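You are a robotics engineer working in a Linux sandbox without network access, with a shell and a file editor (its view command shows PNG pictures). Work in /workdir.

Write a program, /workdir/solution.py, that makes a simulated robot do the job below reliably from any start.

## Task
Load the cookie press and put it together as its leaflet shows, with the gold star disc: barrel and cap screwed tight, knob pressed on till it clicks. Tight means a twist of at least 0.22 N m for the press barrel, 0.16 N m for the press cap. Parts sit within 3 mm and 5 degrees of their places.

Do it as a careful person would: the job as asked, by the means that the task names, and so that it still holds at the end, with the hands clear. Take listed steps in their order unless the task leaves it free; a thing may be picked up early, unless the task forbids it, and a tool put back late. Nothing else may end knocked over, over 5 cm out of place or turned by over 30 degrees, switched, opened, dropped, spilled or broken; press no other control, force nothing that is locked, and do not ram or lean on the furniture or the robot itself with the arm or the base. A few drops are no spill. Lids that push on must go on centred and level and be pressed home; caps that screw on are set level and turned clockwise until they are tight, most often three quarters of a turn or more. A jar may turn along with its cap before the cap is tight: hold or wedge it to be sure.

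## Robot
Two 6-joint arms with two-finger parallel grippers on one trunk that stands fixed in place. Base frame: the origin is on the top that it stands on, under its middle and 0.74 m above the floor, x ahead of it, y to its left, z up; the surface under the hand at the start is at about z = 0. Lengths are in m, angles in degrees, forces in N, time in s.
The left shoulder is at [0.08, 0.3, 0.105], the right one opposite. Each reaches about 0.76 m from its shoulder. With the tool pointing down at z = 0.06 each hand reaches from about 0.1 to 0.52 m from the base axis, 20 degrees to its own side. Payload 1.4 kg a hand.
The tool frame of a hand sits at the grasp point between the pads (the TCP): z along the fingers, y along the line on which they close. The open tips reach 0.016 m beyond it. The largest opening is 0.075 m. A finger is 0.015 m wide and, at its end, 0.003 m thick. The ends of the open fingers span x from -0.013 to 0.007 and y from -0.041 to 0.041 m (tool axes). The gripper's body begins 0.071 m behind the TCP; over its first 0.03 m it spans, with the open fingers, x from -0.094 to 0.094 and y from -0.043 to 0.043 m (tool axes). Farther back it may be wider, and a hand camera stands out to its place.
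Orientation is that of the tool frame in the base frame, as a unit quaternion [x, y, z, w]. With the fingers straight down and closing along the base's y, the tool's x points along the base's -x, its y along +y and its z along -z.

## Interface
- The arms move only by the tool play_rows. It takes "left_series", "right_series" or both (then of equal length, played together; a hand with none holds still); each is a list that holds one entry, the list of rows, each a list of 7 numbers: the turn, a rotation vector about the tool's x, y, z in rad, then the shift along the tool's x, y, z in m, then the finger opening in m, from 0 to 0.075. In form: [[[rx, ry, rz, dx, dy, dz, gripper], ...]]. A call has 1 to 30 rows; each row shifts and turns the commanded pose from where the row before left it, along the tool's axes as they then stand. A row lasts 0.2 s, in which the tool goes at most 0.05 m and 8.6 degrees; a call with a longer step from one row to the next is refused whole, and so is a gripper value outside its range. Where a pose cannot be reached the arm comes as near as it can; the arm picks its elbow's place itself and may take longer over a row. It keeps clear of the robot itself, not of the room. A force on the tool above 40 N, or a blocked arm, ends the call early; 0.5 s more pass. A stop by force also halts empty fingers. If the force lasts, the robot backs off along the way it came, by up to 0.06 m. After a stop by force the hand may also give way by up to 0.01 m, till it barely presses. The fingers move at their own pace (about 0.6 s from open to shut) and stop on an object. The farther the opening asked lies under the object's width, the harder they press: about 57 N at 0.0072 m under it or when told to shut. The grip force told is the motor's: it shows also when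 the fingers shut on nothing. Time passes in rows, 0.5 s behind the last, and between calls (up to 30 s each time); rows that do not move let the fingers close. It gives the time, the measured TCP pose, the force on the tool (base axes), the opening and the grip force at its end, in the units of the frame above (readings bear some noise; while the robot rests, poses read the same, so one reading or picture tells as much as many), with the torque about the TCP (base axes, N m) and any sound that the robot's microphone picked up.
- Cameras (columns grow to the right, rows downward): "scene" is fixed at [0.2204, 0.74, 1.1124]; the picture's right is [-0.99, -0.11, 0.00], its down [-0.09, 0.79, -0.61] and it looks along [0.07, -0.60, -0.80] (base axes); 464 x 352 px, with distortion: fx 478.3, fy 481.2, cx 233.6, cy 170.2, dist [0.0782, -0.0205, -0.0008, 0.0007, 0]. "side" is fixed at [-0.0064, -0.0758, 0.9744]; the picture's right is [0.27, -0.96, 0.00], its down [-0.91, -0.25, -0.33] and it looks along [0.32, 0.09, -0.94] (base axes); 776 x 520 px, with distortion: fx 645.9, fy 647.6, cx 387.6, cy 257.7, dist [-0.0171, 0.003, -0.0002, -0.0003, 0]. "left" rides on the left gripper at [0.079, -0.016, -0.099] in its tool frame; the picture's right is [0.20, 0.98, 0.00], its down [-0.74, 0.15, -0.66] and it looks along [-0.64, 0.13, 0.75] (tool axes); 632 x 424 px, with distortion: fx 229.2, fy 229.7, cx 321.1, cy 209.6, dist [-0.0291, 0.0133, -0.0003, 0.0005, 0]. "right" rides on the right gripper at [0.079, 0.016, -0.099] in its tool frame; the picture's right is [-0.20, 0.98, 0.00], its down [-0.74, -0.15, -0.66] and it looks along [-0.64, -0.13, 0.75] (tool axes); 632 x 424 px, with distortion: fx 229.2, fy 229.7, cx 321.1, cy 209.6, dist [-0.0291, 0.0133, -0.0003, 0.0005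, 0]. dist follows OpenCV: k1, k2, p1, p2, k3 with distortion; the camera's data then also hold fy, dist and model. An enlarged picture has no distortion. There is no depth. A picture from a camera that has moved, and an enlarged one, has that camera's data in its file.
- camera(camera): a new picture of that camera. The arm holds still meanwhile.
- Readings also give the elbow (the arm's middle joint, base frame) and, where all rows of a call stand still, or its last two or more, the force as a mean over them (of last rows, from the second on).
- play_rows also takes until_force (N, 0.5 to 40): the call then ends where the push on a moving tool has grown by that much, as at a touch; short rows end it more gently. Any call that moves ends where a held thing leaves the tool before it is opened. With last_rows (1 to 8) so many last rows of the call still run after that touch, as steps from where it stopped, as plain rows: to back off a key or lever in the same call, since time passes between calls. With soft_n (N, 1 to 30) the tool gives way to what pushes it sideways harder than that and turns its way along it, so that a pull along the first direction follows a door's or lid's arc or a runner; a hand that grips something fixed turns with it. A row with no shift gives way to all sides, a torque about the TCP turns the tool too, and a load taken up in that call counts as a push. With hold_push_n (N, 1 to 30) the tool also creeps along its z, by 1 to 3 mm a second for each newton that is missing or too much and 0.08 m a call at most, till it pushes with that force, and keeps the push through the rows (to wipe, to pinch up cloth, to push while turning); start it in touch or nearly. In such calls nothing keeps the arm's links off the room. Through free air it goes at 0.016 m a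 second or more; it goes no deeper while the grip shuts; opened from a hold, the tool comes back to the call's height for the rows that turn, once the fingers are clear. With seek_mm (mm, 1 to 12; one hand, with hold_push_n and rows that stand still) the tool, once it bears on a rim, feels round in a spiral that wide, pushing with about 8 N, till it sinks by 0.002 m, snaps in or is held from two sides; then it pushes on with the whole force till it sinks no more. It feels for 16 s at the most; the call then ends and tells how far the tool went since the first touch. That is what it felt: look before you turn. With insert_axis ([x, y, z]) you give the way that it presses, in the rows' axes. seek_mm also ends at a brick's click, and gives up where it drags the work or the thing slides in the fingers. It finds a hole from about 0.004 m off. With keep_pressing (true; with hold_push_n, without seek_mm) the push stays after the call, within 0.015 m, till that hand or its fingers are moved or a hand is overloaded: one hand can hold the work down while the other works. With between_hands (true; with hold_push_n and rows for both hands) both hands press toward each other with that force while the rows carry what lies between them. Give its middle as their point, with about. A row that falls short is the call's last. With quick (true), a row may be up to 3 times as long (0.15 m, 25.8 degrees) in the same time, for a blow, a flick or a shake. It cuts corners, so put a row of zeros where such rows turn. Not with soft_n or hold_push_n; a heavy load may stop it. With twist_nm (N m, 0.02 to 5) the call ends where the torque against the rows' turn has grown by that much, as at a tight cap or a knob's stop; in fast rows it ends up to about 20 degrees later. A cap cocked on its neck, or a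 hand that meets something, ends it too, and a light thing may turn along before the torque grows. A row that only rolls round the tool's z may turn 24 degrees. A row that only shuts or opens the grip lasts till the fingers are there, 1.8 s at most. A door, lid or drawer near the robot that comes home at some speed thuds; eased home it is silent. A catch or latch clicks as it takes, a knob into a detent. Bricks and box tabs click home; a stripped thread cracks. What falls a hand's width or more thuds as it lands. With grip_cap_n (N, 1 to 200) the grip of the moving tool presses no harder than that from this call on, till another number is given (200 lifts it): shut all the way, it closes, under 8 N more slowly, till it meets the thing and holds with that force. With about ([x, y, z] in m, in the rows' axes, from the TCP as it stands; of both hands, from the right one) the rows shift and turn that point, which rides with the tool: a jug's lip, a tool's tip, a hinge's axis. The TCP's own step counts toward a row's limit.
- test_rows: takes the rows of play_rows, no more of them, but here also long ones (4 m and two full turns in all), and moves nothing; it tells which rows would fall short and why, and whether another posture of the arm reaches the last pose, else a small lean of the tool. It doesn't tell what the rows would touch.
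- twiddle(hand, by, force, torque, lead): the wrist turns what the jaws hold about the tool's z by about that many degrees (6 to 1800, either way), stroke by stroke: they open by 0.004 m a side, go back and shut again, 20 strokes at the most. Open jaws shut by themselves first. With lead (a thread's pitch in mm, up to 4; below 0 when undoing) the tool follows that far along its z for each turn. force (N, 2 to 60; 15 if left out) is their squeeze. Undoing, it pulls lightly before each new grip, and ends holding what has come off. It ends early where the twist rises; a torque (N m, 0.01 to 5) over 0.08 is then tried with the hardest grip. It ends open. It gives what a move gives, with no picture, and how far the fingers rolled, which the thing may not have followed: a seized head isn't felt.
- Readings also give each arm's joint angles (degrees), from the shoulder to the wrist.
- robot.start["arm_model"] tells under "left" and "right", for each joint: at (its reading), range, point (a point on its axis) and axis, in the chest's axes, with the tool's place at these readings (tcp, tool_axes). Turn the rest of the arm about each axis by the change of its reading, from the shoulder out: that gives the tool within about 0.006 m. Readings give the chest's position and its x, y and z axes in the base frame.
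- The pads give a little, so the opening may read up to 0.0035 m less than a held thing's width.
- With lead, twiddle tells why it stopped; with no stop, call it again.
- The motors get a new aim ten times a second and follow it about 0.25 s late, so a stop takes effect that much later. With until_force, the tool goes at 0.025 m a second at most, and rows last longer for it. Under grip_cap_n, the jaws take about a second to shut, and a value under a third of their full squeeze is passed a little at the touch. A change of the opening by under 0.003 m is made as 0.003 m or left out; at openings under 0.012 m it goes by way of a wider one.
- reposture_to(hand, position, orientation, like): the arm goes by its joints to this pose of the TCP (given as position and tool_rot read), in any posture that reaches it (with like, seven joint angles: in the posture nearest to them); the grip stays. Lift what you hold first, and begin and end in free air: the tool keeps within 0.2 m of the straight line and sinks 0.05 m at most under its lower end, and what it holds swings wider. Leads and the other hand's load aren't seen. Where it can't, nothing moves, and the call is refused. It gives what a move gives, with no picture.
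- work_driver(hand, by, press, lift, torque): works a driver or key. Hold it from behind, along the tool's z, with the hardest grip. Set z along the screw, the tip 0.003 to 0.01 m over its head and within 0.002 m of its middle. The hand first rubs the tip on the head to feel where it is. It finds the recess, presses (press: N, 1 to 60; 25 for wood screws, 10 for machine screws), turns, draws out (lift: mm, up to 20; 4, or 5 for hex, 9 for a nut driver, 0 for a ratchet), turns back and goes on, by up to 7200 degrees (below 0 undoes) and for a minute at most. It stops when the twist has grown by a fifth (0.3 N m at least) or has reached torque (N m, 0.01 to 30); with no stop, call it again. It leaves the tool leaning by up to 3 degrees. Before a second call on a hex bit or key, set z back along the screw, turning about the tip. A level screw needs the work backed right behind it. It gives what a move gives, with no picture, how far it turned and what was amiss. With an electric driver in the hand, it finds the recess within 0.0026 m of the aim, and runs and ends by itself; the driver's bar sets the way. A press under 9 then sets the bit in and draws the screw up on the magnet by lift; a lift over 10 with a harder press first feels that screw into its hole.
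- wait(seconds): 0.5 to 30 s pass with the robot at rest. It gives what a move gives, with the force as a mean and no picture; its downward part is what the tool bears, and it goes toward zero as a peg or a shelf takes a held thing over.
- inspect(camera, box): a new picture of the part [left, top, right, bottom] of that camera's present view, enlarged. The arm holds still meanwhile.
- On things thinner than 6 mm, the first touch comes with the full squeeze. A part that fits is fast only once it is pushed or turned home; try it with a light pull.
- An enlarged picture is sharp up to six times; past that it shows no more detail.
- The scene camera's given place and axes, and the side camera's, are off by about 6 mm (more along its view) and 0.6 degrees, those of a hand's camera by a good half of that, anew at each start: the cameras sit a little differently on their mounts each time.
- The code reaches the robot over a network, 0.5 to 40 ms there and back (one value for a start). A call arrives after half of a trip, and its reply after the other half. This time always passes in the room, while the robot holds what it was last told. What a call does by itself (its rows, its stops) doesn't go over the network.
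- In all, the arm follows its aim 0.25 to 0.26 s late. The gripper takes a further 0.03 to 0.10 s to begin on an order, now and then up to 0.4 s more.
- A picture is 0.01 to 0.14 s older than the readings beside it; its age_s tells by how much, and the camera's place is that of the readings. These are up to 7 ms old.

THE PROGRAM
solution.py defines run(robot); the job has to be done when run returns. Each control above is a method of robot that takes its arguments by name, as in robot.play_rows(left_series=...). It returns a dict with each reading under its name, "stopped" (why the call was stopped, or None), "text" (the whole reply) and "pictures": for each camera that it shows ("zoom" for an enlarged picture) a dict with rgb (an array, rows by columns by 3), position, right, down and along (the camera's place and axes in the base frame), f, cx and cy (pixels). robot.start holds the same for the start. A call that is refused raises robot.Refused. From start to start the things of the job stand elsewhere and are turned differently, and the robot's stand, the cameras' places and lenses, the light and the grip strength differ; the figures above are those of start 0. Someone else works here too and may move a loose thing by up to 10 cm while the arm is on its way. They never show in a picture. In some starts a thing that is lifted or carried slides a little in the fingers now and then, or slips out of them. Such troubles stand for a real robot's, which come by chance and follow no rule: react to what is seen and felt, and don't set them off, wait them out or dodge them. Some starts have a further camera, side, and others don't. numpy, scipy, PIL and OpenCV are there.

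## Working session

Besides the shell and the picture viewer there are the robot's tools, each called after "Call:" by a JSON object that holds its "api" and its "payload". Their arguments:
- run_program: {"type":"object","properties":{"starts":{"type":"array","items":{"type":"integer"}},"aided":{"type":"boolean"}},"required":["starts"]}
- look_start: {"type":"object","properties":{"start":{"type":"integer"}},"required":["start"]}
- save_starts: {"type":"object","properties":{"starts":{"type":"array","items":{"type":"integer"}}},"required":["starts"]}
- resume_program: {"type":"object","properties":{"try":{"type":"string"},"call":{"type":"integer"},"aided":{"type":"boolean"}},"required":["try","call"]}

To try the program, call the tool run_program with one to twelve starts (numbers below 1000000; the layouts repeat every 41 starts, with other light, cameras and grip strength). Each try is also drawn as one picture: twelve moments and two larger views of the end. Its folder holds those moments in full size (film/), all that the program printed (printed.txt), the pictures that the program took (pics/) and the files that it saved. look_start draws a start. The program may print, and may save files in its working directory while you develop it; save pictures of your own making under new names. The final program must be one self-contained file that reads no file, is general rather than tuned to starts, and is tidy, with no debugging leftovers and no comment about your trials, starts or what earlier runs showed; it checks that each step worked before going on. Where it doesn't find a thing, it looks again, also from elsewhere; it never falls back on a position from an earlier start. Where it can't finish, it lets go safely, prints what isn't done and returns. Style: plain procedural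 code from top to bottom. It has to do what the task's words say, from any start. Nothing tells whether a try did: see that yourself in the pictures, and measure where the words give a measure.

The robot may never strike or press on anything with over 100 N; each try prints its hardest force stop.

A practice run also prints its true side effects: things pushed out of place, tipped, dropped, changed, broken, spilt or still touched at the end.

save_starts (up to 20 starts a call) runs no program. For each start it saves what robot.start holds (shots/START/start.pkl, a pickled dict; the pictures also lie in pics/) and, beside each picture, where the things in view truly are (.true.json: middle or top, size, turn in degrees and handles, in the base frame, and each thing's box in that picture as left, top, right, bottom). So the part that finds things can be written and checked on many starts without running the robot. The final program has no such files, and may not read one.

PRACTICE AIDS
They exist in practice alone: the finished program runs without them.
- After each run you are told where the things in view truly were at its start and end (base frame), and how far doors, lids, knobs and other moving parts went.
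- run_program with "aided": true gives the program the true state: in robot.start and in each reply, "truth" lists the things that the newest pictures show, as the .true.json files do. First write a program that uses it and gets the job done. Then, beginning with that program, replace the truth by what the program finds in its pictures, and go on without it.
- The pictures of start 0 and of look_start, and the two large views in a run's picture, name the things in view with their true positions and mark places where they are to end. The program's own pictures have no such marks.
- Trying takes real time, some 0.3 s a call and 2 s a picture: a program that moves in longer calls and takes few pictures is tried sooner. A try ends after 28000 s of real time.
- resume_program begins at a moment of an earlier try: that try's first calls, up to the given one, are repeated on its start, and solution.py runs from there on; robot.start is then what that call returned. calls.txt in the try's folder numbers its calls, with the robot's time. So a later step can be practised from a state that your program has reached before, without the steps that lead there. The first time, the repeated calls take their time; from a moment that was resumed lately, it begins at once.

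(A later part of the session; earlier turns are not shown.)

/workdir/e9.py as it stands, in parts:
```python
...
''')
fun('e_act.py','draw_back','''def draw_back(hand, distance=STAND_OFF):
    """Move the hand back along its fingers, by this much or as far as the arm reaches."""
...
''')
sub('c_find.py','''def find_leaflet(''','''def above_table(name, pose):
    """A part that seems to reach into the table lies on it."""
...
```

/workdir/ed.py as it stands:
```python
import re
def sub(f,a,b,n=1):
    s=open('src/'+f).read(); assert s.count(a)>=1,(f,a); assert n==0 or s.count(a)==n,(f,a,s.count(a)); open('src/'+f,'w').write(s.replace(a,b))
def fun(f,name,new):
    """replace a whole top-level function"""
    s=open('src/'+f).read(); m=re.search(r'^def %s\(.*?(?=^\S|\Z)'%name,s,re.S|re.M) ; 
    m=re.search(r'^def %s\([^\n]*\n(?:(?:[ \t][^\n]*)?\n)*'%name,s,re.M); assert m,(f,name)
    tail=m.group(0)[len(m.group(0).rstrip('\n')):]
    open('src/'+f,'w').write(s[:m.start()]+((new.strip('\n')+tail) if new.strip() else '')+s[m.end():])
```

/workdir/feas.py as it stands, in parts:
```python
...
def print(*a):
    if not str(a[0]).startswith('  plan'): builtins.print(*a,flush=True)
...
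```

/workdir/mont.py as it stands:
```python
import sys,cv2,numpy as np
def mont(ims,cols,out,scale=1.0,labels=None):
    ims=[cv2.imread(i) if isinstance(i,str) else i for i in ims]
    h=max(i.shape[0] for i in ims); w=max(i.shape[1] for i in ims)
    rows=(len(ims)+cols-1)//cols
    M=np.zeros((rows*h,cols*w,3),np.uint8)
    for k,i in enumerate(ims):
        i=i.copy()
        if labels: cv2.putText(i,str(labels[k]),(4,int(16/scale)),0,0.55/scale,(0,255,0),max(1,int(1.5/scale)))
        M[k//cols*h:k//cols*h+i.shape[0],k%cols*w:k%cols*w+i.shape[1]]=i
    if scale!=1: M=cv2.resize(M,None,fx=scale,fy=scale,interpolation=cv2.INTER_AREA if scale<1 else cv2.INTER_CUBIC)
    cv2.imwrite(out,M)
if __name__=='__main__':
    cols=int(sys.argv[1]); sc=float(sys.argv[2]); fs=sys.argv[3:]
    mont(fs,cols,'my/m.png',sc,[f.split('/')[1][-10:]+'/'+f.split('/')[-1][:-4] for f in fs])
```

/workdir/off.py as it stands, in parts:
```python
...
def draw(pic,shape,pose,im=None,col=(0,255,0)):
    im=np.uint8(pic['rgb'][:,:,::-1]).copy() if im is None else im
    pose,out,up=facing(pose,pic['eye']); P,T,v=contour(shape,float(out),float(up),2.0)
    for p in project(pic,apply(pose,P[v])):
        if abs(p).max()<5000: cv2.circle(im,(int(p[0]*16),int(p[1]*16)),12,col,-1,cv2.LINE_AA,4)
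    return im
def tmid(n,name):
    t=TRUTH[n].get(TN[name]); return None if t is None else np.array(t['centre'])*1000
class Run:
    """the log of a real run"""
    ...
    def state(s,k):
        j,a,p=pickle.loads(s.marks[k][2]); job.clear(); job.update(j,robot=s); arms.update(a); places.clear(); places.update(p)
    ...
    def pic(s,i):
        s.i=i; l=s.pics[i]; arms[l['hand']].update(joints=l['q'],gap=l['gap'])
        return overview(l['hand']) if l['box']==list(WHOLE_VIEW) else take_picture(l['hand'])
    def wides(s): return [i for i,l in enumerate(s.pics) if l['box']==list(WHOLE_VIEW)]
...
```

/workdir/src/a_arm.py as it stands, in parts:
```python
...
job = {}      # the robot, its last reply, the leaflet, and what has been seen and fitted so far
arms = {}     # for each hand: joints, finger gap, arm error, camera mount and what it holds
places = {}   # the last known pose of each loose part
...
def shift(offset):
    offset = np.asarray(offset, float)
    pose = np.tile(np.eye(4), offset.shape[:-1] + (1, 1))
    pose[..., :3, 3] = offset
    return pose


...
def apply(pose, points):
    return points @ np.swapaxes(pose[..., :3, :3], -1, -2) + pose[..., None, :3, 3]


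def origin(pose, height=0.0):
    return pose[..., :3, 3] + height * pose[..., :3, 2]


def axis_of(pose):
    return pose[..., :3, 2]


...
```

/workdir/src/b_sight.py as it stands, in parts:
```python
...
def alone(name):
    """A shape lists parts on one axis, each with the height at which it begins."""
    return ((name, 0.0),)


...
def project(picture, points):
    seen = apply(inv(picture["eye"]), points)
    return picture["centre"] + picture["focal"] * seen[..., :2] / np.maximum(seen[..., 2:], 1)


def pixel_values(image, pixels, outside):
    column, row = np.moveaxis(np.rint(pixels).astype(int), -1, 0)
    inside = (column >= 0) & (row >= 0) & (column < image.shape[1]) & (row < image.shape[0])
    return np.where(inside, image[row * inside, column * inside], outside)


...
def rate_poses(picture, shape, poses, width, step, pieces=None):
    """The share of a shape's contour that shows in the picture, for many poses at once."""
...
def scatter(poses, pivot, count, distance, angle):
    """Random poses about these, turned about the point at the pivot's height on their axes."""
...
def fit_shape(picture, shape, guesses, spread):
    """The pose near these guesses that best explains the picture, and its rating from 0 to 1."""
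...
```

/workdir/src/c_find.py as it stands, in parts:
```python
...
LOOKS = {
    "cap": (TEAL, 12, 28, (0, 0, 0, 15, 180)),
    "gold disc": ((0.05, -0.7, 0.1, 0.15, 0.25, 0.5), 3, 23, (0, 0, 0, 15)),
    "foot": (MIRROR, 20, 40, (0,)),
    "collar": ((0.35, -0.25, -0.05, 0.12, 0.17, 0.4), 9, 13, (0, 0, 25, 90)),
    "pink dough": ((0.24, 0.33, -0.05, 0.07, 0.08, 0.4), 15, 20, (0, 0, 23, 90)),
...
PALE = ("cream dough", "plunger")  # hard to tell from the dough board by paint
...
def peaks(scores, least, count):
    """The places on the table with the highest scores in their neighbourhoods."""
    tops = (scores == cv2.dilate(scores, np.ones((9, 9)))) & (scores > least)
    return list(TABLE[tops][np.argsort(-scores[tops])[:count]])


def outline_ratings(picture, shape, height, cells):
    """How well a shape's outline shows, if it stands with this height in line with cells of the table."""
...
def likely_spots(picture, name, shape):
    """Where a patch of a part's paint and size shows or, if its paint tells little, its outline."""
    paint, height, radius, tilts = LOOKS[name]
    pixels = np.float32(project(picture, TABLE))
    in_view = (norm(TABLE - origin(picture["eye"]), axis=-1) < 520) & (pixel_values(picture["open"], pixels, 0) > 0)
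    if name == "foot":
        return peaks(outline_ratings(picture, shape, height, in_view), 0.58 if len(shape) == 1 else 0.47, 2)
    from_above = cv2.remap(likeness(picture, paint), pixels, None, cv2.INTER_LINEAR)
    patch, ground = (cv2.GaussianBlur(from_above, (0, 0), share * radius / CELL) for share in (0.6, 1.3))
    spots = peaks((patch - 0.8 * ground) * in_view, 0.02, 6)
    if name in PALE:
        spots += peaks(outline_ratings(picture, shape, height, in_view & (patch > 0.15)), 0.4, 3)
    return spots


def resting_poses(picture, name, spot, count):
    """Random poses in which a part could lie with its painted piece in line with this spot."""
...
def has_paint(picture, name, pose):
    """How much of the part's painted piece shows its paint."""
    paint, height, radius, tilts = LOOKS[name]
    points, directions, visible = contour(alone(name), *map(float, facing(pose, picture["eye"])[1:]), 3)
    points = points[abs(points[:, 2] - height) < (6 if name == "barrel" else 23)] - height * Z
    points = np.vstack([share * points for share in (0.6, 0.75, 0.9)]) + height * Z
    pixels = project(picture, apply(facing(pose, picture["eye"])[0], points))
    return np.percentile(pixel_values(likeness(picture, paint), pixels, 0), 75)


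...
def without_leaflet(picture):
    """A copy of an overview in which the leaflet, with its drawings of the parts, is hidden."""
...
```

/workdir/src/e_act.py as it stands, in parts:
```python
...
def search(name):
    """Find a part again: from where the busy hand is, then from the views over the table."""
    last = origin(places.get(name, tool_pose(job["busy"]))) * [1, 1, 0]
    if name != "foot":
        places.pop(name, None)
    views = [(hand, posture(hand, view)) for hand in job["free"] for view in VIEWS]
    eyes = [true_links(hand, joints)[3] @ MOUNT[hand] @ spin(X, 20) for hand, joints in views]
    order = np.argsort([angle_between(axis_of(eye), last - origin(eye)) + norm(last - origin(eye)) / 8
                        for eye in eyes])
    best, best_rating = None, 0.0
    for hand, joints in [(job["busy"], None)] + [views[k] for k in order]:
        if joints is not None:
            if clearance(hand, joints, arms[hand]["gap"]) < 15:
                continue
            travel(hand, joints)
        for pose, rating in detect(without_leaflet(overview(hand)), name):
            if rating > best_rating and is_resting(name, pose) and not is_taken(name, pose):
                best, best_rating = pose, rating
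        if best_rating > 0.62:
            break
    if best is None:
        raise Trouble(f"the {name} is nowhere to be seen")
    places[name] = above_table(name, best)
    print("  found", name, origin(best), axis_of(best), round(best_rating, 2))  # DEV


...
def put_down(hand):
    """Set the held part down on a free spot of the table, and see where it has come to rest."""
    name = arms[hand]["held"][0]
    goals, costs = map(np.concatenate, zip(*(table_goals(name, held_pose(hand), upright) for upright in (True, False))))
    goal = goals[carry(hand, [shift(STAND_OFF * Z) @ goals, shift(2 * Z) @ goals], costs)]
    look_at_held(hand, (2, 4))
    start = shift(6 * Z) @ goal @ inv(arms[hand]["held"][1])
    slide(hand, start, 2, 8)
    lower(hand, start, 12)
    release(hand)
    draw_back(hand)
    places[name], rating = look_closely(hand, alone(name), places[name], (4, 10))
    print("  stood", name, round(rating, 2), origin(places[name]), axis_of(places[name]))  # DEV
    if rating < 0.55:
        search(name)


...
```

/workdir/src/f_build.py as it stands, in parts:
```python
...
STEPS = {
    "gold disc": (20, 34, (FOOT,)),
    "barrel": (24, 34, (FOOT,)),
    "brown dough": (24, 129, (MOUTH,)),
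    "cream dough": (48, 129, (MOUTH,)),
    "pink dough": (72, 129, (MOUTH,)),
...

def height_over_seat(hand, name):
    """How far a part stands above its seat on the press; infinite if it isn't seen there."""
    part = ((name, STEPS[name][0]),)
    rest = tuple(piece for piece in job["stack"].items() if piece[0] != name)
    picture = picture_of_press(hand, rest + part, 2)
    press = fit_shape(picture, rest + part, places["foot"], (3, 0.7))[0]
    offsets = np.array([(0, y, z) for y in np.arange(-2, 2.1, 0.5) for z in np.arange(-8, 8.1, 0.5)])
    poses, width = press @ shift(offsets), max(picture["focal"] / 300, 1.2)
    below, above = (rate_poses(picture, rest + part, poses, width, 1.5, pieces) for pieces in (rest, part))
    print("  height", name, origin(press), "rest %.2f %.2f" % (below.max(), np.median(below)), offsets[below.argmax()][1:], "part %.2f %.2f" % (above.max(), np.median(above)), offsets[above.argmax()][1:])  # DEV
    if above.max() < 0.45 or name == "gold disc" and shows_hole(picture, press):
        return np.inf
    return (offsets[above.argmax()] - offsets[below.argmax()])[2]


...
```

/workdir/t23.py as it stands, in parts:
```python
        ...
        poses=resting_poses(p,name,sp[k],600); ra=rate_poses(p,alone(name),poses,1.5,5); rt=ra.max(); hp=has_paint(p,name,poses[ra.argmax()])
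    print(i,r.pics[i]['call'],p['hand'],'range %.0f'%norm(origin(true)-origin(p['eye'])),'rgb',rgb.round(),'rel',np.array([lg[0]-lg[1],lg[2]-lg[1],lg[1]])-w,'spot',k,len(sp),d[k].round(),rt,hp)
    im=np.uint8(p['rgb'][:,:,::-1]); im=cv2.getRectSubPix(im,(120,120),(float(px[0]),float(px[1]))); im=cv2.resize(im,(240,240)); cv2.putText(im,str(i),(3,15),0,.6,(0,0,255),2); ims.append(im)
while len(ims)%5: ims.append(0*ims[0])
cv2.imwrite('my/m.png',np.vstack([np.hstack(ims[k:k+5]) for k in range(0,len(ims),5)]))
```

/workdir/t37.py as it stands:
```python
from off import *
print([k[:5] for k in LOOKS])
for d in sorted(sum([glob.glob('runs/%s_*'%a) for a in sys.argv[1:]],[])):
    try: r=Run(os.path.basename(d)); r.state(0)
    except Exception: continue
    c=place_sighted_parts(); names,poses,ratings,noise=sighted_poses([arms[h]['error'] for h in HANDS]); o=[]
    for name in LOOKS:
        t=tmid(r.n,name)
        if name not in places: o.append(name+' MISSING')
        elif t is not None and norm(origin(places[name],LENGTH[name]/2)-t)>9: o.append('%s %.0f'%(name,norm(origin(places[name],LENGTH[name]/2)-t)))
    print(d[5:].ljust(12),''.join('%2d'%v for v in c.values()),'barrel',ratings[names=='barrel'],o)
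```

Call:
{"api": "run_program", "payload": {"starts": [17,18,20,21,22,24]}}

```text
start 17: the program ran to its end; ended at 955 s after 856 calls; force stops 0; side effects: none; picture: runs/043_start17/film.png
truly, at the start (base frame, m): cookie press foot middle [0.324, -0.058, 0.017], turned 29.0 degrees; gold star disc middle [0.351, 0.077, 0.02], turned -91.0 degrees; brown dough round middle [0.3, 0.232, 0.012], turned 169.0 degrees; cream dough round middle [0.352, 0.157, 0.022], turned -91.0 degrees; pink dough round middle [0.429, 0.241, 0.012], turned -2.0 degrees; press plunger middle [0.415, -0.166, 0.042], turned 98.0 degrees; orange stop collar middle [0.307, -0.326, 0.017], turned -10.0 degrees; press barrel middle [0.37, -0.395, 0.031], turned -86.0 degrees; press cap middle [0.321, -0.25, 0.018], turned 33.0 degrees; plunger knob middle [0.332, -0.167, 0.015], turned -21.0 degrees; press parts board middle [0.355, -0.28, 0.005], turned -90.0 degrees; dough board middle [0.352, 0.117, 0.009], turned -91.0 degrees; black cross disc middle [0.433, 0.076, 0.02], turned -91.0 degrees; silver sun disc middle [0.269, 0.078, 0.02], turned -91.0 degrees; cookie press leaflet middle [0.599, -0.051, 0.133], turned -91.0 degrees
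truly, at the end (base frame, m): cookie press foot middle [0.324, -0.057, 0.017], turned 25.0 degrees; gold star disc middle [0.323, -0.058, 0.022], turned -110.0 degrees; brown dough round middle [0.324, -0.057, 0.036], turned 149.0 degrees; cream dough round middle [0.324, -0.057, 0.06], turned -116.0 degrees; pink dough round middle [0.324, -0.058, 0.084], turned -38.0 degrees; press plunger middle [0.323, -0.058, 0.137], turned 114.0 degrees; orange stop collar middle [0.324, -0.058, 0.142], turned 51.0 degrees; press barrel middle [0.324, -0.057, 0.076], turned -2.0 degrees; press cap middle [0.324, -0.057, 0.127], turned -134.0 degrees; plunger knob middle [0.324, -0.058, 0.183], turned -22.0 degrees; press parts board middle [0.355, -0.28, 0.005], turned -90.0 degrees; dough board middle [0.352, 0.117, 0.009], turned -91.0 degrees; silver sun disc middle [0.269, 0.078, 0.02], turned -91.0 degrees; black cross disc middle [0.433, 0.076, 0.02], turned -91.0 degrees
[214] trouble: the gold disc is nowhere to be seen
[856] the cookie press is loaded and put together

start 18: the program ran to its end; ended at 914 s after 875 calls; force stops 0; side effects: none; picture: runs/043_start18/film.png
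truly, at the start (base frame, m): cookie press foot middle [0.356, 0.022, 0.017], turned 59.0 degrees; gold star disc middle [0.336, 0.17, 0.02], turned -93.0 degrees; brown dough round middle [0.213, 0.118, 0.018], turned 174.0 degrees; cream dough round middle [0.34, 0.25, 0.022], turned -93.0 degrees; pink dough round middle [0.352, -0.074, 0.012], turned 15.0 degrees; press plunger middle [0.458, -0.247, 0.052], turned -72.0 degrees; orange stop collar middle [0.318, -0.222, 0.017], turned 8.0 degrees; press barrel middle [0.241, 0.051, 0.026], turned -84.0 degrees; press cap middle [0.348, -0.146, 0.018], turned -86.0 degrees; plunger knob middle [0.413, -0.115, 0.025], turned 94.0 degrees; dough board middle [0.338, 0.21, 0.009], turned -93.0 degrees; black cross disc middle [0.418, 0.166, 0.02], turned -93.0 degrees; press parts board middle [0.355, -0.181, 0.005], turned -86.0 degrees; silver sun disc middle [0.254, 0.174, 0.02], turned -93.0 degrees; cookie press leaflet middle [0.621, 0.033, 0.133], turned -89.0 degrees
truly, at the end (base frame, m): cookie press foot middle [0.353, 0.023, 0.017], turned 37.0 degrees; gold star disc middle [0.354, 0.024, 0.022], turned -149.0 degrees; brown dough round middle [0.353, 0.023, 0.036], turned -160.0 degrees; cream dough round middle [0.353, 0.023, 0.06], turned -134.0 degrees; pink dough round middle [0.353, 0.024, 0.084], turned -3.0 degrees; press plunger middle [0.352, 0.023, 0.137], turned -51.0 degrees; orange stop collar middle [0.352, 0.023, 0.142], turned 21.0 degrees; press barrel middle [0.353, 0.023, 0.076], turned -147.0 degrees; press cap middle [0.353, 0.023, 0.127], turned 108.0 degrees; plunger knob middle [0.352, 0.023, 0.183], turned 159.0 degrees; dough board middle [0.338, 0.21, 0.009], turned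 -93.0 degrees; silver sun disc middle [0.254, 0.174, 0.02], turned -93.0 degrees; press parts board middle [0.355, -0.181, 0.005], turned -86.0 degrees; black cross disc middle [0.418, 0.166, 0.02], turned -93.0 degrees; yellow t-shirt middle [0.147, -0.794, 0.026], its own corners (two of the hem, then the upper outer ends) [[0.033, -0.815, 0.002], [0.114, -0.815, 0.001], [0.165, -0.737, 0.004], [0.151, -0.799, 0.027]], the middle of its top edge [0.058, -0.759, 0.004], 23% lying open
[875] the cookie press is loaded and put together

start 20: the program ran to its end; ended at 977 s after 900 calls; force stops 0; side effects: none; picture: runs/043_start20/film.png
truly, at the start (base frame, m): cookie press foot middle [0.31, -0.094, 0.017], turned 7.0 degrees; gold star disc middle [0.359, 0.077, 0.02], turned -93.0 degrees; brown dough round middle [0.17, 0.145, 0.012], turned -92.0 degrees; cream dough round middle [0.363, 0.157, 0.022], turned -93.0 degrees; pink dough round middle [0.391, 0.256, 0.012], turned -78.0 degrees; press plunger middle [0.482, -0.384, 0.042], turned -112.0 degrees; orange stop collar middle [0.328, -0.314, 0.017], turned 77.0 degrees; press barrel middle [0.427, -0.183, 0.032], turned 75.0 degrees; press cap middle [0.337, -0.247, 0.018], turned -89.0 degrees; plunger knob middle [0.233, -0.232, 0.025], turned -44.0 degrees; press parts board middle [0.342, -0.281, 0.005], turned -89.0 degrees; dough board middle [0.361, 0.117, 0.009], turned -93.0 degrees; black cross disc middle [0.441, 0.073, 0.02], turned -93.0 degrees; silver sun disc middle [0.277, 0.081, 0.02], turned -93.0 degrees; cookie press leaflet middle [0.61, -0.056, 0.133], turned -90.0 degrees
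truly, at the end (base frame, m): cookie press foot middle [0.311, -0.068, 0.017], turned 53.0 degrees; gold star disc middle [0.311, -0.069, 0.022], turned -69.0 degrees; brown dough round middle [0.311, -0.069, 0.036], turned -147.0 degrees; cream dough round middle [0.311, -0.067, 0.06], turned -141.0 degrees; pink dough round middle [0.312, -0.068, 0.084], turned -140.0 degrees; press plunger middle [0.31, -0.068, 0.137], turned -70.0 degrees; orange stop collar middle [0.31, -0.069, 0.142], turned 116.0 degrees; press barrel middle [0.311, -0.068, 0.076], turned 116.0 degrees; press cap middle [0.311, -0.068, 0.127], turned 86.0 degrees; plunger knob middle [0.31, -0.068, 0.183], turned -42.0 degrees; press parts board middle [0.342, -0.281, 0.005], turned -89.0 degrees; dough board middle [0.361, 0.117, 0.009], turned -93.0 degrees; silver sun disc middle [0.277, 0.081, 0.02], turned -93.0 degrees; black cross disc middle [0.441, 0.073, 0.02], turned -93.0 degrees
[900] the cookie press is loaded and put together

start 21: the program ran to its end; ended at 914 s after 841 calls; force stops 0; side effects: none; picture: runs/043_start21/film.png
truly, at the start (base frame, m): cookie press foot middle [0.337, 0.057, 0.017], turned 104.0 degrees; gold star disc middle [0.355, 0.18, 0.02], turned -90.0 degrees; brown dough round middle [0.282, 0.315, 0.019], turned 139.0 degrees; cream dough round middle [0.355, 0.26, 0.022], turned -90.0 degrees; pink dough round middle [0.468, 0.274, 0.022], turned 115.0 degrees; press plunger middle [0.211, -0.073, 0.045], turned -29.0 degrees; orange stop collar middle [0.341, -0.227, 0.017], turned 3.0 degrees; press barrel middle [0.337, -0.035, 0.026], turned 55.0 degrees; press cap middle [0.319, -0.155, 0.018], turned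 83.0 degrees; plunger knob middle [0.311, -0.299, 0.015], turned 120.0 degrees; dough board middle [0.355, 0.22, 0.009], turned -90.0 degrees; black cross disc middle [0.437, 0.18, 0.02], turned -90.0 degrees; press parts board middle [0.332, -0.186, 0.005], turned -91.0 degrees; silver sun disc middle [0.273, 0.18, 0.02], turned -90.0 degrees; cookie press leaflet middle [0.616, -0.023, 0.133], turned -92.0 degrees
truly, at the end (base frame, m): cookie press foot middle [0.331, 0.069, 0.017], turned 33.0 degrees; gold star disc middle [0.331, 0.069, 0.022], turned -177.0 degrees; brown dough round middle [0.332, 0.069, 0.036], turned -2.0 degrees; cream dough round middle [0.332, 0.069, 0.06], turned -149.0 degrees; pink dough round middle [0.332, 0.069, 0.084], turned 65.0 degrees; press plunger middle [0.331, 0.069, 0.137], turned -83.0 degrees; orange stop collar middle [0.331, 0.069, 0.142], turned 22.0 degrees; press barrel middle [0.331, 0.069, 0.076], turned 132.0 degrees; press cap middle [0.331, 0.069, 0.127], turned -98.0 degrees; plunger knob middle [0.331, 0.069, 0.183], turned 145.0 degrees; dough board middle [0.355, 0.22, 0.009], turned -90.0 degrees; silver sun disc middle [0.273, 0.18, 0.02], turned -90.0 degrees; press parts board middle [0.332, -0.186, 0.005], turned -91.0 degrees; black cross disc middle [0.437, 0.18, 0.02], turned -90.0 degrees; yellow t-shirt middle [0.147, -0.794, 0.026], its own corners (two of the hem, then the upper outer ends) [[0.033, -0.815, 0.002], [0.114, -0.815, 0.001], [0.165, -0.737, 0.004], [0.151, -0.799, 0.027]], the middle of its top edge [0.058, -0.759, 0.004], 23% lying open
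[841] the cookie press is loaded and put together

start 22: the program ran to its end; ended at 927 s after 830 calls; force stops 0; side effects: none; picture: runs/043_start22/film.png
truly, at the start (base frame, m): cookie press foot middle [0.315, -0.059, 0.017], turned 109.0 degrees; gold star disc middle [0.367, 0.079, 0.02], turned -89.0 degrees; brown dough round middle [0.455, 0.222, 0.017], turned 108.0 degrees; cream dough round middle [0.389, 0.166, 0.022], turned -16.0 degrees; pink dough round middle [0.261, 0.229, 0.012], turned 14.0 degrees; press plunger middle [0.493, -0.356, 0.052], turned 115.0 degrees; orange stop collar middle [0.34, -0.317, 0.017], turned -5.0 degrees; press barrel middle [0.274, -0.317, 0.034], turned 86.0 degrees; press cap middle [0.379, -0.252, 0.018], turned -91.0 degrees; plunger knob middle [0.287, -0.23, 0.025], turned 133.0 degrees; press parts board middle [0.383, -0.287, 0.005], turned -91.0 degrees; dough board middle [0.366, 0.119, 0.009], turned -89.0 degrees; black cross disc middle [0.449, 0.08, 0.02], turned -89.0 degrees; silver sun disc middle [0.285, 0.078, 0.02], turned -89.0 degrees; cookie press leaflet middle [0.624, -0.078, 0.133], turned -89.0 degrees
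truly, at the end (base frame, m): cookie press foot middle [0.318, -0.051, 0.017], turned 86.0 degrees; gold star disc middle [0.318, -0.051, 0.022], turned -129.0 degrees; brown dough round middle [0.318, -0.051, 0.036], turned -8.0 degrees; cream dough round middle [0.318, -0.051, 0.06], turned -54.0 degrees; pink dough round middle [0.319, -0.051, 0.084], turned -21.0 degrees; press plunger middle [0.318, -0.051, 0.137], turned 159.0 degrees; orange stop collar middle [0.318, -0.052, 0.142], turned 44.0 degrees; press barrel middle [0.318, -0.051, 0.076], turned -175.0 degrees; press cap middle [0.318, -0.051, 0.127], turned 105.0 degrees; plunger knob middle [0.318, -0.051, 0.183], turned 131.0 degrees; press parts board middle [0.383, -0.287, 0.005], turned -91.0 degrees; dough board middle [0.366, 0.119, 0.009], turned -89.0 degrees; silver sun disc middle [0.285, 0.078, 0.02], turned -89.0 degrees; black cross disc middle [0.449, 0.08, 0.02], turned -89.0 degrees
[830] the cookie press is loaded and put together

start 24: the program ran to its end; ended at 1422 s after 1137 calls; force stops 0; side effects: none; picture: runs/043_start24/film.png
truly, at the start (base frame, m): cookie press foot middle [0.382, 0.004, 0.017], turned 110.0 degrees; gold star disc middle [0.355, 0.13, 0.02], turned -90.0 degrees; brown dough round middle [0.31, -0.118, 0.012], turned 41.0 degrees; cream dough round middle [0.355, 0.21, 0.022], turned -90.0 degrees; pink dough round middle [0.464, 0.28, 0.012], turned -139.0 degrees; press plunger middle [0.468, -0.298, 0.052], turned 104.0 degrees; orange stop collar middle [0.35, -0.28, 0.017], turned -90.0 degrees; press barrel middle [0.463, -0.205, 0.035], turned 101.0 degrees; press cap middle [0.35, -0.195, 0.018],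 turned -90.0 degrees; plunger knob middle [0.387, -0.095, 0.015], turned 179.0 degrees; press parts board middle [0.355, -0.23, 0.005], turned -90.0 degrees; dough board middle [0.355, 0.17, 0.009], turned -90.0 degrees; black cross disc middle [0.437, 0.13, 0.02], turned -90.0 degrees; silver sun disc middle [0.273, 0.13, 0.02], turned -90.0 degrees; cookie press leaflet middle [0.627, -0.03, 0.133], turned -90.0 degrees
truly, at the end (base frame, m): cookie press foot middle [0.379, 0.031, 0.017], turned 136.0 degrees; gold star disc middle [0.38, 0.032, 0.022], turned -63.0 degrees; brown dough round middle [0.38, 0.031, 0.036], turned 52.0 degrees; cream dough round middle [0.38, 0.031, 0.06], turned -130.0 degrees; pink dough round middle [0.38, 0.031, 0.084], turned 99.0 degrees; press plunger middle [0.379, 0.031, 0.137], turned 136.0 degrees; orange stop collar middle [0.379, 0.031, 0.142], turned -80.0 degrees; press barrel middle [0.379, 0.031, 0.076], turned -149.0 degrees; press cap middle [0.379, 0.031, 0.127], turned 91.0 degrees; plunger knob middle [0.379, 0.031, 0.183], turned -114.0 degrees; press parts board middle [0.355, -0.23, 0.005], turned -90.0 degrees; dough board middle [0.355, 0.17, 0.009], turned -90.0 degrees; silver sun disc middle [0.273, 0.13, 0.02], turned -90.0 degrees; black cross disc middle [0.437, 0.13, 0.02], turned -90.0 degrees
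solution.py:474: RuntimeWarning: Mean of empty slice.
  ratings[which == k] = np.nan_to_num(support, nan=0.35).mean(axis=1)
  ret = um.true_divide(
[296] trouble: the barrel is nowhere to be seen
[339] trouble: the barrel is nowhere to be seen
[381] trouble: the barrel is nowhere to be seen
[1137] the cookie press is loaded and put together
```

```bash
cd /workdir; python3 t37.py 043; sed -n 1,60p runs/043_start24/dev.txt | cut -c1-170; grep -B4 -A2 nowhere runs/043_start17/dev.txt | cut -c1-170; for d in runs/043_*; do echo $d; awk '/== call .* collar/{f=1} f' $d/dev.txt | grep -E "lower 1[6-8]|lower 2|feel|click" | cut -c1-60; done
```

```text
['cap', 'gold ', 'foot', 'colla', 'pink ', 'brown', 'cream', 'barre', 'knob', 'plung', 'black', 'silve']
043_start17   5 4 5 6 3 3 3 3 3 4 7 4 barrel [0.63 0.57 0.6 ] []
043_start18   6 5 6 5 2 3 4 3 3 3 6 6 barrel [0.71 0.68 0.58] []
043_start20   6 3 5 5 3 3 3 3 3 4 6 4 barrel [0.63 0.66 0.76] []
043_start21   5 3 5 5 3 3 3 3 3 3 4 6 barrel [0.65 0.72 0.69] []
043_start22   7 5 4 1 3 3 4 3 3 3 4 4 barrel [0.7 0.7 0.7] []
043_start24   7 2 5 6 3 3 3 3 3 3 6 3 barrel [0.56 0.67 0.68] []
== call 133 surveyed cpu 51
  plan gold disc ('left', [-32.0, 9.0, 115.0, 35.0, 1.0, 4.0], 17, 9) 2.8 0
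  see gold disc 0.83 [ 1.81 -0.42 -0.98] 2.4
  see gold disc 0.78 [ 0.52  1.24 -0.35] 0.0
  held gold disc 0.83 [ 3.31  0.51 13.97] [-0.3  -0.01 -0.95] was [ 2.78  0.22 15.44] gap 45.0
  press foot 0.73 [382.29   2.08   2.37] [-0.16  0.13]
  aim 48 [ 2.21 -3.12 -6.64] 0.22
  press foot 0.73 [382.58   2.53   2.48] [-0.13  0.09]
  aim 48 [ 0.63 -0.2   0.15] 0.33
  press foot 0.73 [382.6    2.54   2.48] [-0.14  0.07]
  aim 40.46858928691289 [ 0.69 -0.25 -7.45] 0.38
  press foot 0.73 [382.35   2.94   2.23] [-0.01 -0.05]
  aim 40.46858928691289 [ 0.59 -0.21 -0.35] 0.23
  lower 1.3 [ 0.34 -0.5  -0.08] [-0.09 -0.06  0.44 -0.03  0.02 -0.  ]
  height gold disc [382.81   2.8    2.13] rest 0.80 0.42 [0. 0.] part 0.82 0.46 [-1.  0.]
  hole 0.38
== call 175 gold disc cpu 56
  plan barrel None inf 0
  plan barrel ('right', [14.0, 24.0, 97.0, 29.0, -9.0, -17.0], 120, 92) 7.8 0
  see barrel 0.37 [-4.49 14.75  0.12] 5.8
  found barrel [ 411.21 -220.86   33.94] [ 0.84  0.55 -0.03] 0.68
  plan barrel None inf 0
  plan barrel ('right', [20.0, 33.0, 82.0, 47.0, 3.0, -14.0], 105, 92) 7.5 0
  see barrel 0.59 [ 2.   -0.1   3.61] 0.7
  see barrel 0.59 [-0.55 -0.45  1.25] 0.5
  held barrel 0.61 [ 88.44   1.17 -14.06] [-0.97 -0.02  0.25] was [ 89.33   0.66 -15.53] gap 47.1
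  lower 12.0 [ 1.18 -0.87 -5.57] [-0.22  1.24 -4.83 -0.   -0.07  0.02]
  stood barrel 0.63 [152.63 -85.14  28.49] [ 0.53  0.85 -0.02]
  plan barrel ('left', [-45.0, 12.0, 125.0, 37.0, 34.0, -106.0], 60, 92) -1.6 0
  see barrel 0.54 [-1.86 -1.38 -2.17] 1.5
  see barrel 0.56 [0.96 0.64 0.51] 1.1
  held barrel 0.55 [79.78  0.73 54.48] [-0.87  0.   -0.5 ] was [79.69  0.59 53.85] gap 47.1
  lower 12.0 [ 1.31 -2.23 -5.54] [-0.22 -1.48 -1.23 -0.04  0.03 -0.03]
  stood barrel 0.54 [162.14 -24.61   0.22] [ 0. -0.  1.]
trouble: the barrel is nowhere to be seen
trouble: the barrel is nowhere to be seen
trouble: the barrel is nowhere to be seen
  found barrel [163.32 -23.52  -1.07] [ 0.   -0.02  1.  ] 0.6
  plan barrel ('right', [74.0, -16.0, 126.0, 34.0, 6.0, 13.0], 31, 92) 3.3 0
  see barrel 0.61 [-2.3  -1.05  0.63] 1.4
  see barrel 0.62 [ 0.85  0.94 -0.94] 0.1
  press foot 0.53 [382.4    4.06   2.79] [ 0.28 -0.15]
  aim 48 [ 1.13  3.6  -6.41] 0.26
  press foot 0.53 [381.9    5.09   2.44] [ 0.16 -0.27]
  aim 48 [0.37 1.49 0.7 ] 0.57
  press foot 0.53 [381.86   5.05   2.44] [ 0.14 -0.25]
  aim 37 [  0.33   1.41 -10.23] 0.62
  press foot 0.5 [381.15   5.77   2.84] [ 0.24 -0.21]
  aim 37 [-1.16  0.24  0.04] 0.29
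  press foot 0.51 [381.21   5.72   2.83] [ 0.16 -0.19]
  aim 37 [-0.08 -0.39  0.57] 0.24
  lower 11.0 [ 0.4  -0.58 -7.39] [ 0.59  0.9  -1.19  0.04 -0.05  0.01]
  press foot 0.43 [382.5    5.14   3.22] [-0.86 -0.74]
  stroke 18 0 [ 0.09  0.06  0.02  0.   -0.06] [-0.13  1.11 -4.71]
  regrip 0.62 [382.16   4.42  31.37]
  stroke 18 0 [0.09 0.05 0.05 0.09 0.06 0.03 0.05] [-1.41  0.89 -4.94]
  regrip 0.62 [381.79   4.57  30.06]
  stroke 18 0 [ 0.07  0.11  0.08  0.11  0.1   0.02 -0.02] [-1.54  0.81 -4.69]
  regrip 0.62 [381.73   4.8   28.47]
  stroke 18 0 [ 0.14  0.1   0.09  0.08  0.01 -0.01  0.03] [-2.23  1.11 -5.18]
  lower 1.0 [ 0.1  -0.15 -1.95] [-0.17  0.27  0.95  0.01 -0.01  0.  ]
  height gold disc [324.32 -61.71   1.72] rest 0.84 0.46 [0. 0.] part 0.84 0.57 [-0.5  7.5]
  hole 0.35
  askew gold disc 0.62 [321.47 -59.08  27.11] [ 0.15 -0.1   0.98] 0.91392225
trouble: the gold disc is nowhere to be seen
== call 214 gold disc cpu 56
  plan barrel ('right', [13.0, 25.0, 106.0, 66.0, 31.0, -82.0], 52, 92) -2.0 0
runs/043_start17
  lower 18.0 [-0.05  1.22 -0.83] [ 0.98  0.66 -3.07  0.08  0
  feel 0 [-1.37  0.58 -0.33]
  feel 180 [ 1.32 -1.75 -0.25]
  feel 360 [-2.86  2.12 -0.32]
  feel 540 [ 1.98 -4.84 -2.1 ]
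  feel 720 [-3.62 -3.35 -8.98]
  click at 19 [ -0.37   0.04 -17.82   0.1    0.02   0.03]
runs/043_start18
  lower 18.0 [ 0.44  0.11 -5.43] [ 0.53  1.75 -3.34  0.01 -0
  feel 0 [-2.3  -1.65 -8.58]
  click at 19 [ -0.69  -0.16 -17.23  -0.02  -0.05  -0.08]
runs/043_start20
  lower 18.0 [-0.46 -0.59 -4.09] [ 0.79  1.29 -2.68  0.   -0
  feel 0 [-2.62 -0.66 -8.11]
  click at 19 [ -0.53  -0.22 -16.91  -0.05   0.06  -0.04]
runs/043_start21
  lower 18.0 [ -0.19   0.39 -13.07] [ 0.46 -0.05 -0.86  0.07
  click at 25 [ -0.33  -1.26 -21.85   0.05   0.01   0.07]
runs/043_start22
  lower 18.0 [-0.6   0.33 -3.71] [ 0.91  1.35 -3.28  0.08  0
  feel 0 [-1.75 -2.14 -7.39]
  click at 25 [ -0.72  -1.06 -21.23  -0.03   0.03   0.01]
runs/043_start24
  lower 18.0 [-1.16  0.48 -2.08] [ 1.07  0.36 -1.97  0.12  0
  feel 0 [-2.14 -0.62 -8.71]
  click at 19 [  0.01  -0.31 -17.44   0.05   0.03   0.01]
```

```bash
cd /workdir && cat > t41.py <<'EOF'
# crops of all wide pictures around a true place
from off import *
r=Run(sys.argv[1]); name=sys.argv[2]; r.state(0); last=int(sys.argv[3])
true=tmid(r.n,name); ims=[]
for i in r.wides():
    if r.pics[i]['call']>last: break
    p=r.pic(i); px=project(p,true[None])[0]
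    if not pixel_values(p['open'],px[None],0)[0] or apply(inv(p['eye']),true[None])[0,2]<0: continue
    im=np.uint8(p['rgb'][:,:,::-1]); im=cv2.getRectSubPix(im,(160,160),(float(px[0]),float(px[1]))); im=cv2.resize(im,(280,280)); cv2.putText(im,'%d c%d'%(i,r.pics[i]['call']),(3,15),0,.6,(0,0,255),2); ims.append(im)
ims=ims[:15]
while len(ims)%5: ims.append(0*ims[0])
cv2.imwrite('my/m.png',np.vstack([np.hstack(ims[k:k+5]) for k in range(0,len(ims),5)]))
EOF
python3 t41.py 043_start24 barrel 300
```

```text
(no output)
```

View /workdir/my/m.png

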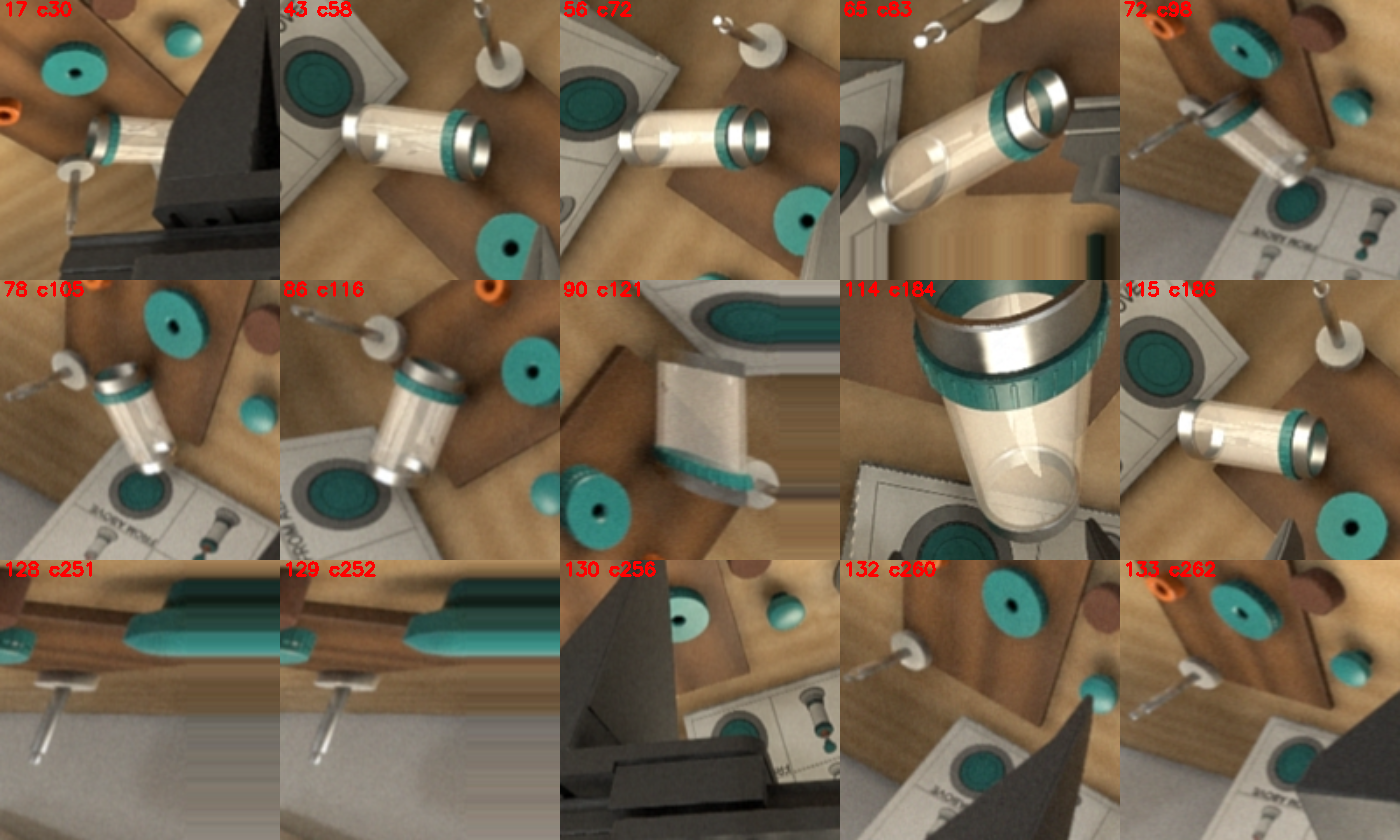

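```bash
cd /workdir && cat > t42.py <<'EOF'
# why is a part not detected at a given pose: RUN name firstcall lastcall x y z
from off import *
r=Run(sys.argv[1]); name=sys.argv[2]; r.state(1); places.pop(name,None); a,b=int(sys.argv[3]),int(sys.argv[4])
true=shift(np.array(sys.argv[5:8],float)); ims=[]
for i in r.wides():
    if not a<=r.pics[i]['call']<=b: continue
    p=r.pic(i); arms[p['hand']]['wood'].pop()
    px=project(p,origin(true,LOOKS[name][1])[None])[0]
    if not (0<px[0]<632 and 0<px[1]<424) or apply(inv(p['eye']),origin(true)[None])[0,2]<0: continue
    p=without_leaflet(p)
    sp=np.array(likely_spots(p,name,alone(name))); d=norm((sp-origin(true))[:,:2],axis=1) if len(sp) else np.array([999])
    k=d.argmin(); rt=hp=ax=None
    if d[k]<35:
        poses=resting_poses(p,name,sp[k],2000); ra=rate_poses(p,alone(name),poses,1.5,7); rt=ra.max(); hp=has_paint(p,name,poses[ra.argmax()]); ax=axis_of(poses[ra.argmax()])
    tp=scatter(true,50,300,2,0.5); tr=rate_poses(p,alone(name),tp,1.5,7)
    print(i,r.pics[i]['call'],p['hand'],'open',pixel_values(p['open'],px[None],0)[0],'range %.0f'%norm(origin(true)-origin(p['eye'])),'spot',k,len(sp),d[k].round(),rt,hp,ax,'true %.2f'%tr.max(),has_paint(p,name,tp[tr.argmax()]))
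    im=np.uint8(p['rgb'][:,:,::-1]); im=cv2.getRectSubPix(im,(200,200),(float(px[0]),float(px[1]))); im=cv2.resize(im,(280,280)); cv2.putText(im,str(i),(3,15),0,.6,(0,0,255),2); ims.append(im)
while len(ims)%5: ims.append(0*ims[0])
cv2.imwrite('my/m.png',np.vstack([np.hstack(ims[k:k+5]) for k in range(0,len(ims),5)]))
EOF
python3 t42.py 043_start24 barrel 245 300 162 -24 0
```

```text
128 251 left open 1 range 202 spot 0 6 16.0 0.35236313939094543 0.0 [-0.03 -0.05 -1.  ] true 0.52 0.5565003
129 252 left open 1 range 202 spot 0 6 15.0 0.3750889003276825 0.5064143 [ 0.05 -0.06  1.  ] true 0.54 0.5303128
130 256 right open 1 range 317 spot 3 6 23.0 0.3219922184944153 0.39689487 [-0.01  0.05  1.  ] true 0.68 0.05788537
132 260 left open 1 range 341 spot 5 6 181.0 None None None true 0.72 0.020217428
133 262 left open 1 range 339 spot 2 6 22.0 0.2993614375591278 0.44751412 [-0. -0.  1.] true 0.61 0.2821374
134 267 right open 1 range 341 spot 2 6 21.0 0.3874962329864502 0.09310585 [-0.07  0.01  1.  ] true 0.68 0.05701803
135 272 left open 1 range 357 spot 3 6 167.0 None None None true 0.69 0.08352116
137 278 right open 1 range 357 spot 0 6 22.0 0.36066415905952454 0.07818562 [-0.09 -0.    1.  ] true 0.73 0.10420155
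138 280 right open 0 range 396 spot 5 6 180.0 None None None true 0.35 0.0
140 284 left open 0 range 422 spot 2 6 228.0 None None None true 0.35 0.0
```

View /workdir/my/m.png

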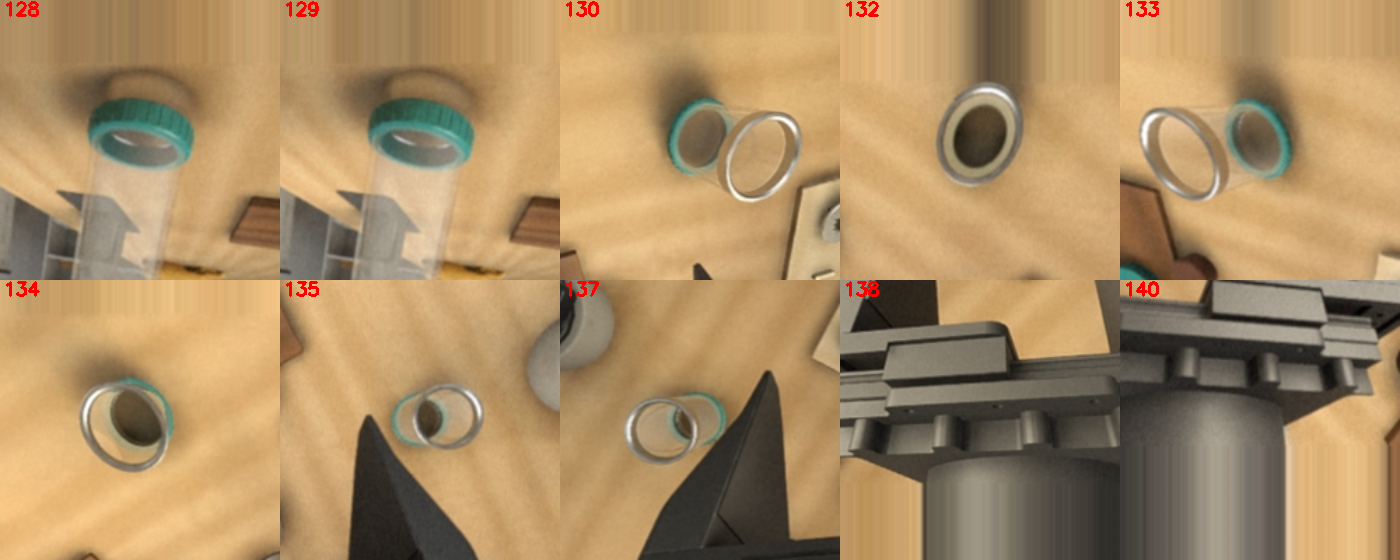

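```bash
cd /workdir && cat > e10.py <<'EOF'
from ed import *
sub('c_find.py','''    if name in PALE:
        spots += peaks(outline_ratings(picture, shape, height, in_view & (patch > 0.15)), 0.4, 3)
''','''    if name in PALE:
        spots += peaks(outline_ratings(picture, shape, height, in_view & (patch > 0.15)), 0.4, 3)
    if name == "barrel":  # upright, it shows little of its paint from above
        spots += peaks(outline_ratings(picture, shape, height, in_view & (ground > 0.003)), 0.48, 2)
''')
sub('c_find.py','''    points = points[abs(points[:, 2] - height) < (6 if name == "barrel" else 23)] - height * Z
    points = np.vstack([share * points for share in (0.6, 0.75, 0.9)]) + height * Z
''','''    reach, shares = (5.6, (0.9, 0.96)) if name == "barrel" else (23, (0.6, 0.75, 0.9))
    points = points[abs(points[:, 2] - height) < reach] - height * Z
    points = np.vstack([share * points for share in shares]) + height * Z
''')
sub('b_sight.py','np.nan_to_num(support, nan=0.35).mean(axis=1)','np.nan_to_num(support, nan=0.35).sum(axis=1) / max(visible.sum(), 1)')
sub('e_act.py','''    if rating < 0.55:
        search(name)''','''    if rating < (0.48 if name == "barrel" else 0.55):
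        search(name)''')
sub('e_act.py','''    if name != "foot":
        places.pop(name, None)
''','')
EOF
python3 e10.py; python3 t42.py 043_start24 barrel 245 300 162 -24 0
cat > t43.py <<'EOF'
from off import *
ims=[]
for d in sys.argv[2:]:
    r=Run(d); name=sys.argv[1]
    marks=[m[1] for m in r.marks]
    if name not in marks: continue
    k=marks.index(name); r.state(k); stack=dict(job['stack']); a=r.marks[k-1][0]; b=r.marks[k][0]
    for i,l in enumerate(r.pics):
        if a<l['call']<=b and 'height_over_seat' in l['by']:
            picture=r.pic(i); part=((name,STEPS[name][0]),); rest=tuple(p for p in stack.items() if p[0]!=name)
            press=fit_shape(picture,rest+part,l['foot'],(3,0.7))[0]
            offsets=np.array([(0,y,z) for y in np.arange(-2,2.1,0.5) for z in np.arange(-8,8.1,0.5)])
            poses,width=press@shift(offsets),max(picture['focal']/300,1.2)
            above=rate_poses(picture,rest+part,poses,width,1.5,part).reshape(9,-1).max(0)
            print(d,' '.join('%2d'%(100*v) for v in np.maximum(above[:-1:2],above[1::2])))
            if d=='043_start17': cv2.imwrite('my/m.png',draw(picture,rest+part,press))
EOF
python3 t43.py "gold disc" $(ls runs | grep -E '^04[0123]')
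```

```text
128 251 left open 1 range 202 spot 0 6 16.0 0.35236313763786764 0.0 [-0.03 -0.05 -1.  ] true 0.52 0.53858775
129 252 left open 1 range 202 spot 0 6 15.0 0.3750888924849661 0.3015082 [ 0.05 -0.06  1.  ] true 0.54 0.5409742
130 256 right open 1 range 317 spot 6 7 2.0 0.6192499934016047 0.31354272 [-0.01 -0.01  1.  ] true 0.68 0.46701226
132 260 left open 1 range 341 spot 6 7 2.0 0.6551938124105964 0.030831777 [ 0.   -0.03  1.  ] true 0.73 0.028781218
133 262 left open 1 range 339 spot 6 7 1.0 0.6024318952016879 0.4401641 [-0.05  0.01  1.  ] true 0.61 0.51149607
134 267 right open 1 range 341 spot 6 7 2.0 0.6590337153081294 0.12051723 [-0.    0.02 -1.  ] true 0.67 0.43928564
135 272 left open 1 range 357 spot 6 8 2.0 0.6504095525689464 0.18578152 [0.03 0.03 1.  ] true 0.69 0.23532398
137 278 right open 1 range 357 spot 6 8 3.0 0.7103171164159616 0.33834258 [0.01 0.01 1.  ] true 0.73 0.35856527
138 280 right open 0 range 396 spot 5 7 180.0 None None None true 0.35 0.0
140 284 left open 0 range 422 spot 2 6 228.0 None None None true 0.35 0.0
040_start16 14 16 21 27 35 48 65 78 88 79 71 62 70 71 69 81
040_start23 18 12 10 12 16 21 23 27 29 29 28 30 32 34 38 40
040_start23 28 40 53 68 69 62 86 85 68 68 69 65 72 68 67 72
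040_start3 26 32 40 56 64 74 74 93 85 70 70 59 68 70 68 77
040_start4 21 30 41 49 55 55 58 81 87 70 74 65 69 68 70 77
040_start7 33 37 42 51 60 65 58 60 82 88 76 63 66 64 68 82
041_start11 27 31 44 53 58 59 60 68 88 81 66 57 60 61 67 77
041_start44 22 29 38 48 57 61 61 70 90 84 75 70 73 74 73 76
041_start45 22 31 42 49 54 54 52 69 85 83 78 64 73 72 75 80
041_start57 34 41 46 55 54 55 57 67 80 89 85 67 72 73 75 84
041_start6 16 21 28 30 46 62 67 86 82 58 64 61 67 71 72 78
041_start64 33 41 45 52 71 79 73 78 82 75 74 69 66 62 65 76
042_start10 48 44 50 57 55 53 75 89 63 40 43 55 63 62 60 68
042_start12 41 61 63 62 69 70 67 92 74 47 47 55 71 71 66 80
042_start13 46 45 49 60 65 70 77 89 78 55 52 52 63 66 59 71
042_start14 12 17 28 44 55 67 74 77 54 35 37 58 65 61 67 68
042_start8 40 47 41 41 55 69 73 77 87 71 68 64 69 75 70 74
042_start9 35 40 43 49 64 70 72 92 83 67 67 62 75 72 66 76
043_start17 35 46 47 46 52 69 73 69 83 80 66 64 69 73 68 84
043_start18 19 26 37 54 73 74 73 83 73 63 63 63 72 69 65 70
043_start20 25 28 35 36 40 57 66 92 80 52 45 52 68 70 66 74
043_start21 29 38 51 59 58 53 61 85 86 75 70 62 69 68 64 69
043_start22 37 41 34 29 36 59 71 91 88 62 58 58 68 68 72 73
043_start24 30 39 48 54 56 55 54 73 82 70 58 50 54 60 68 71
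```

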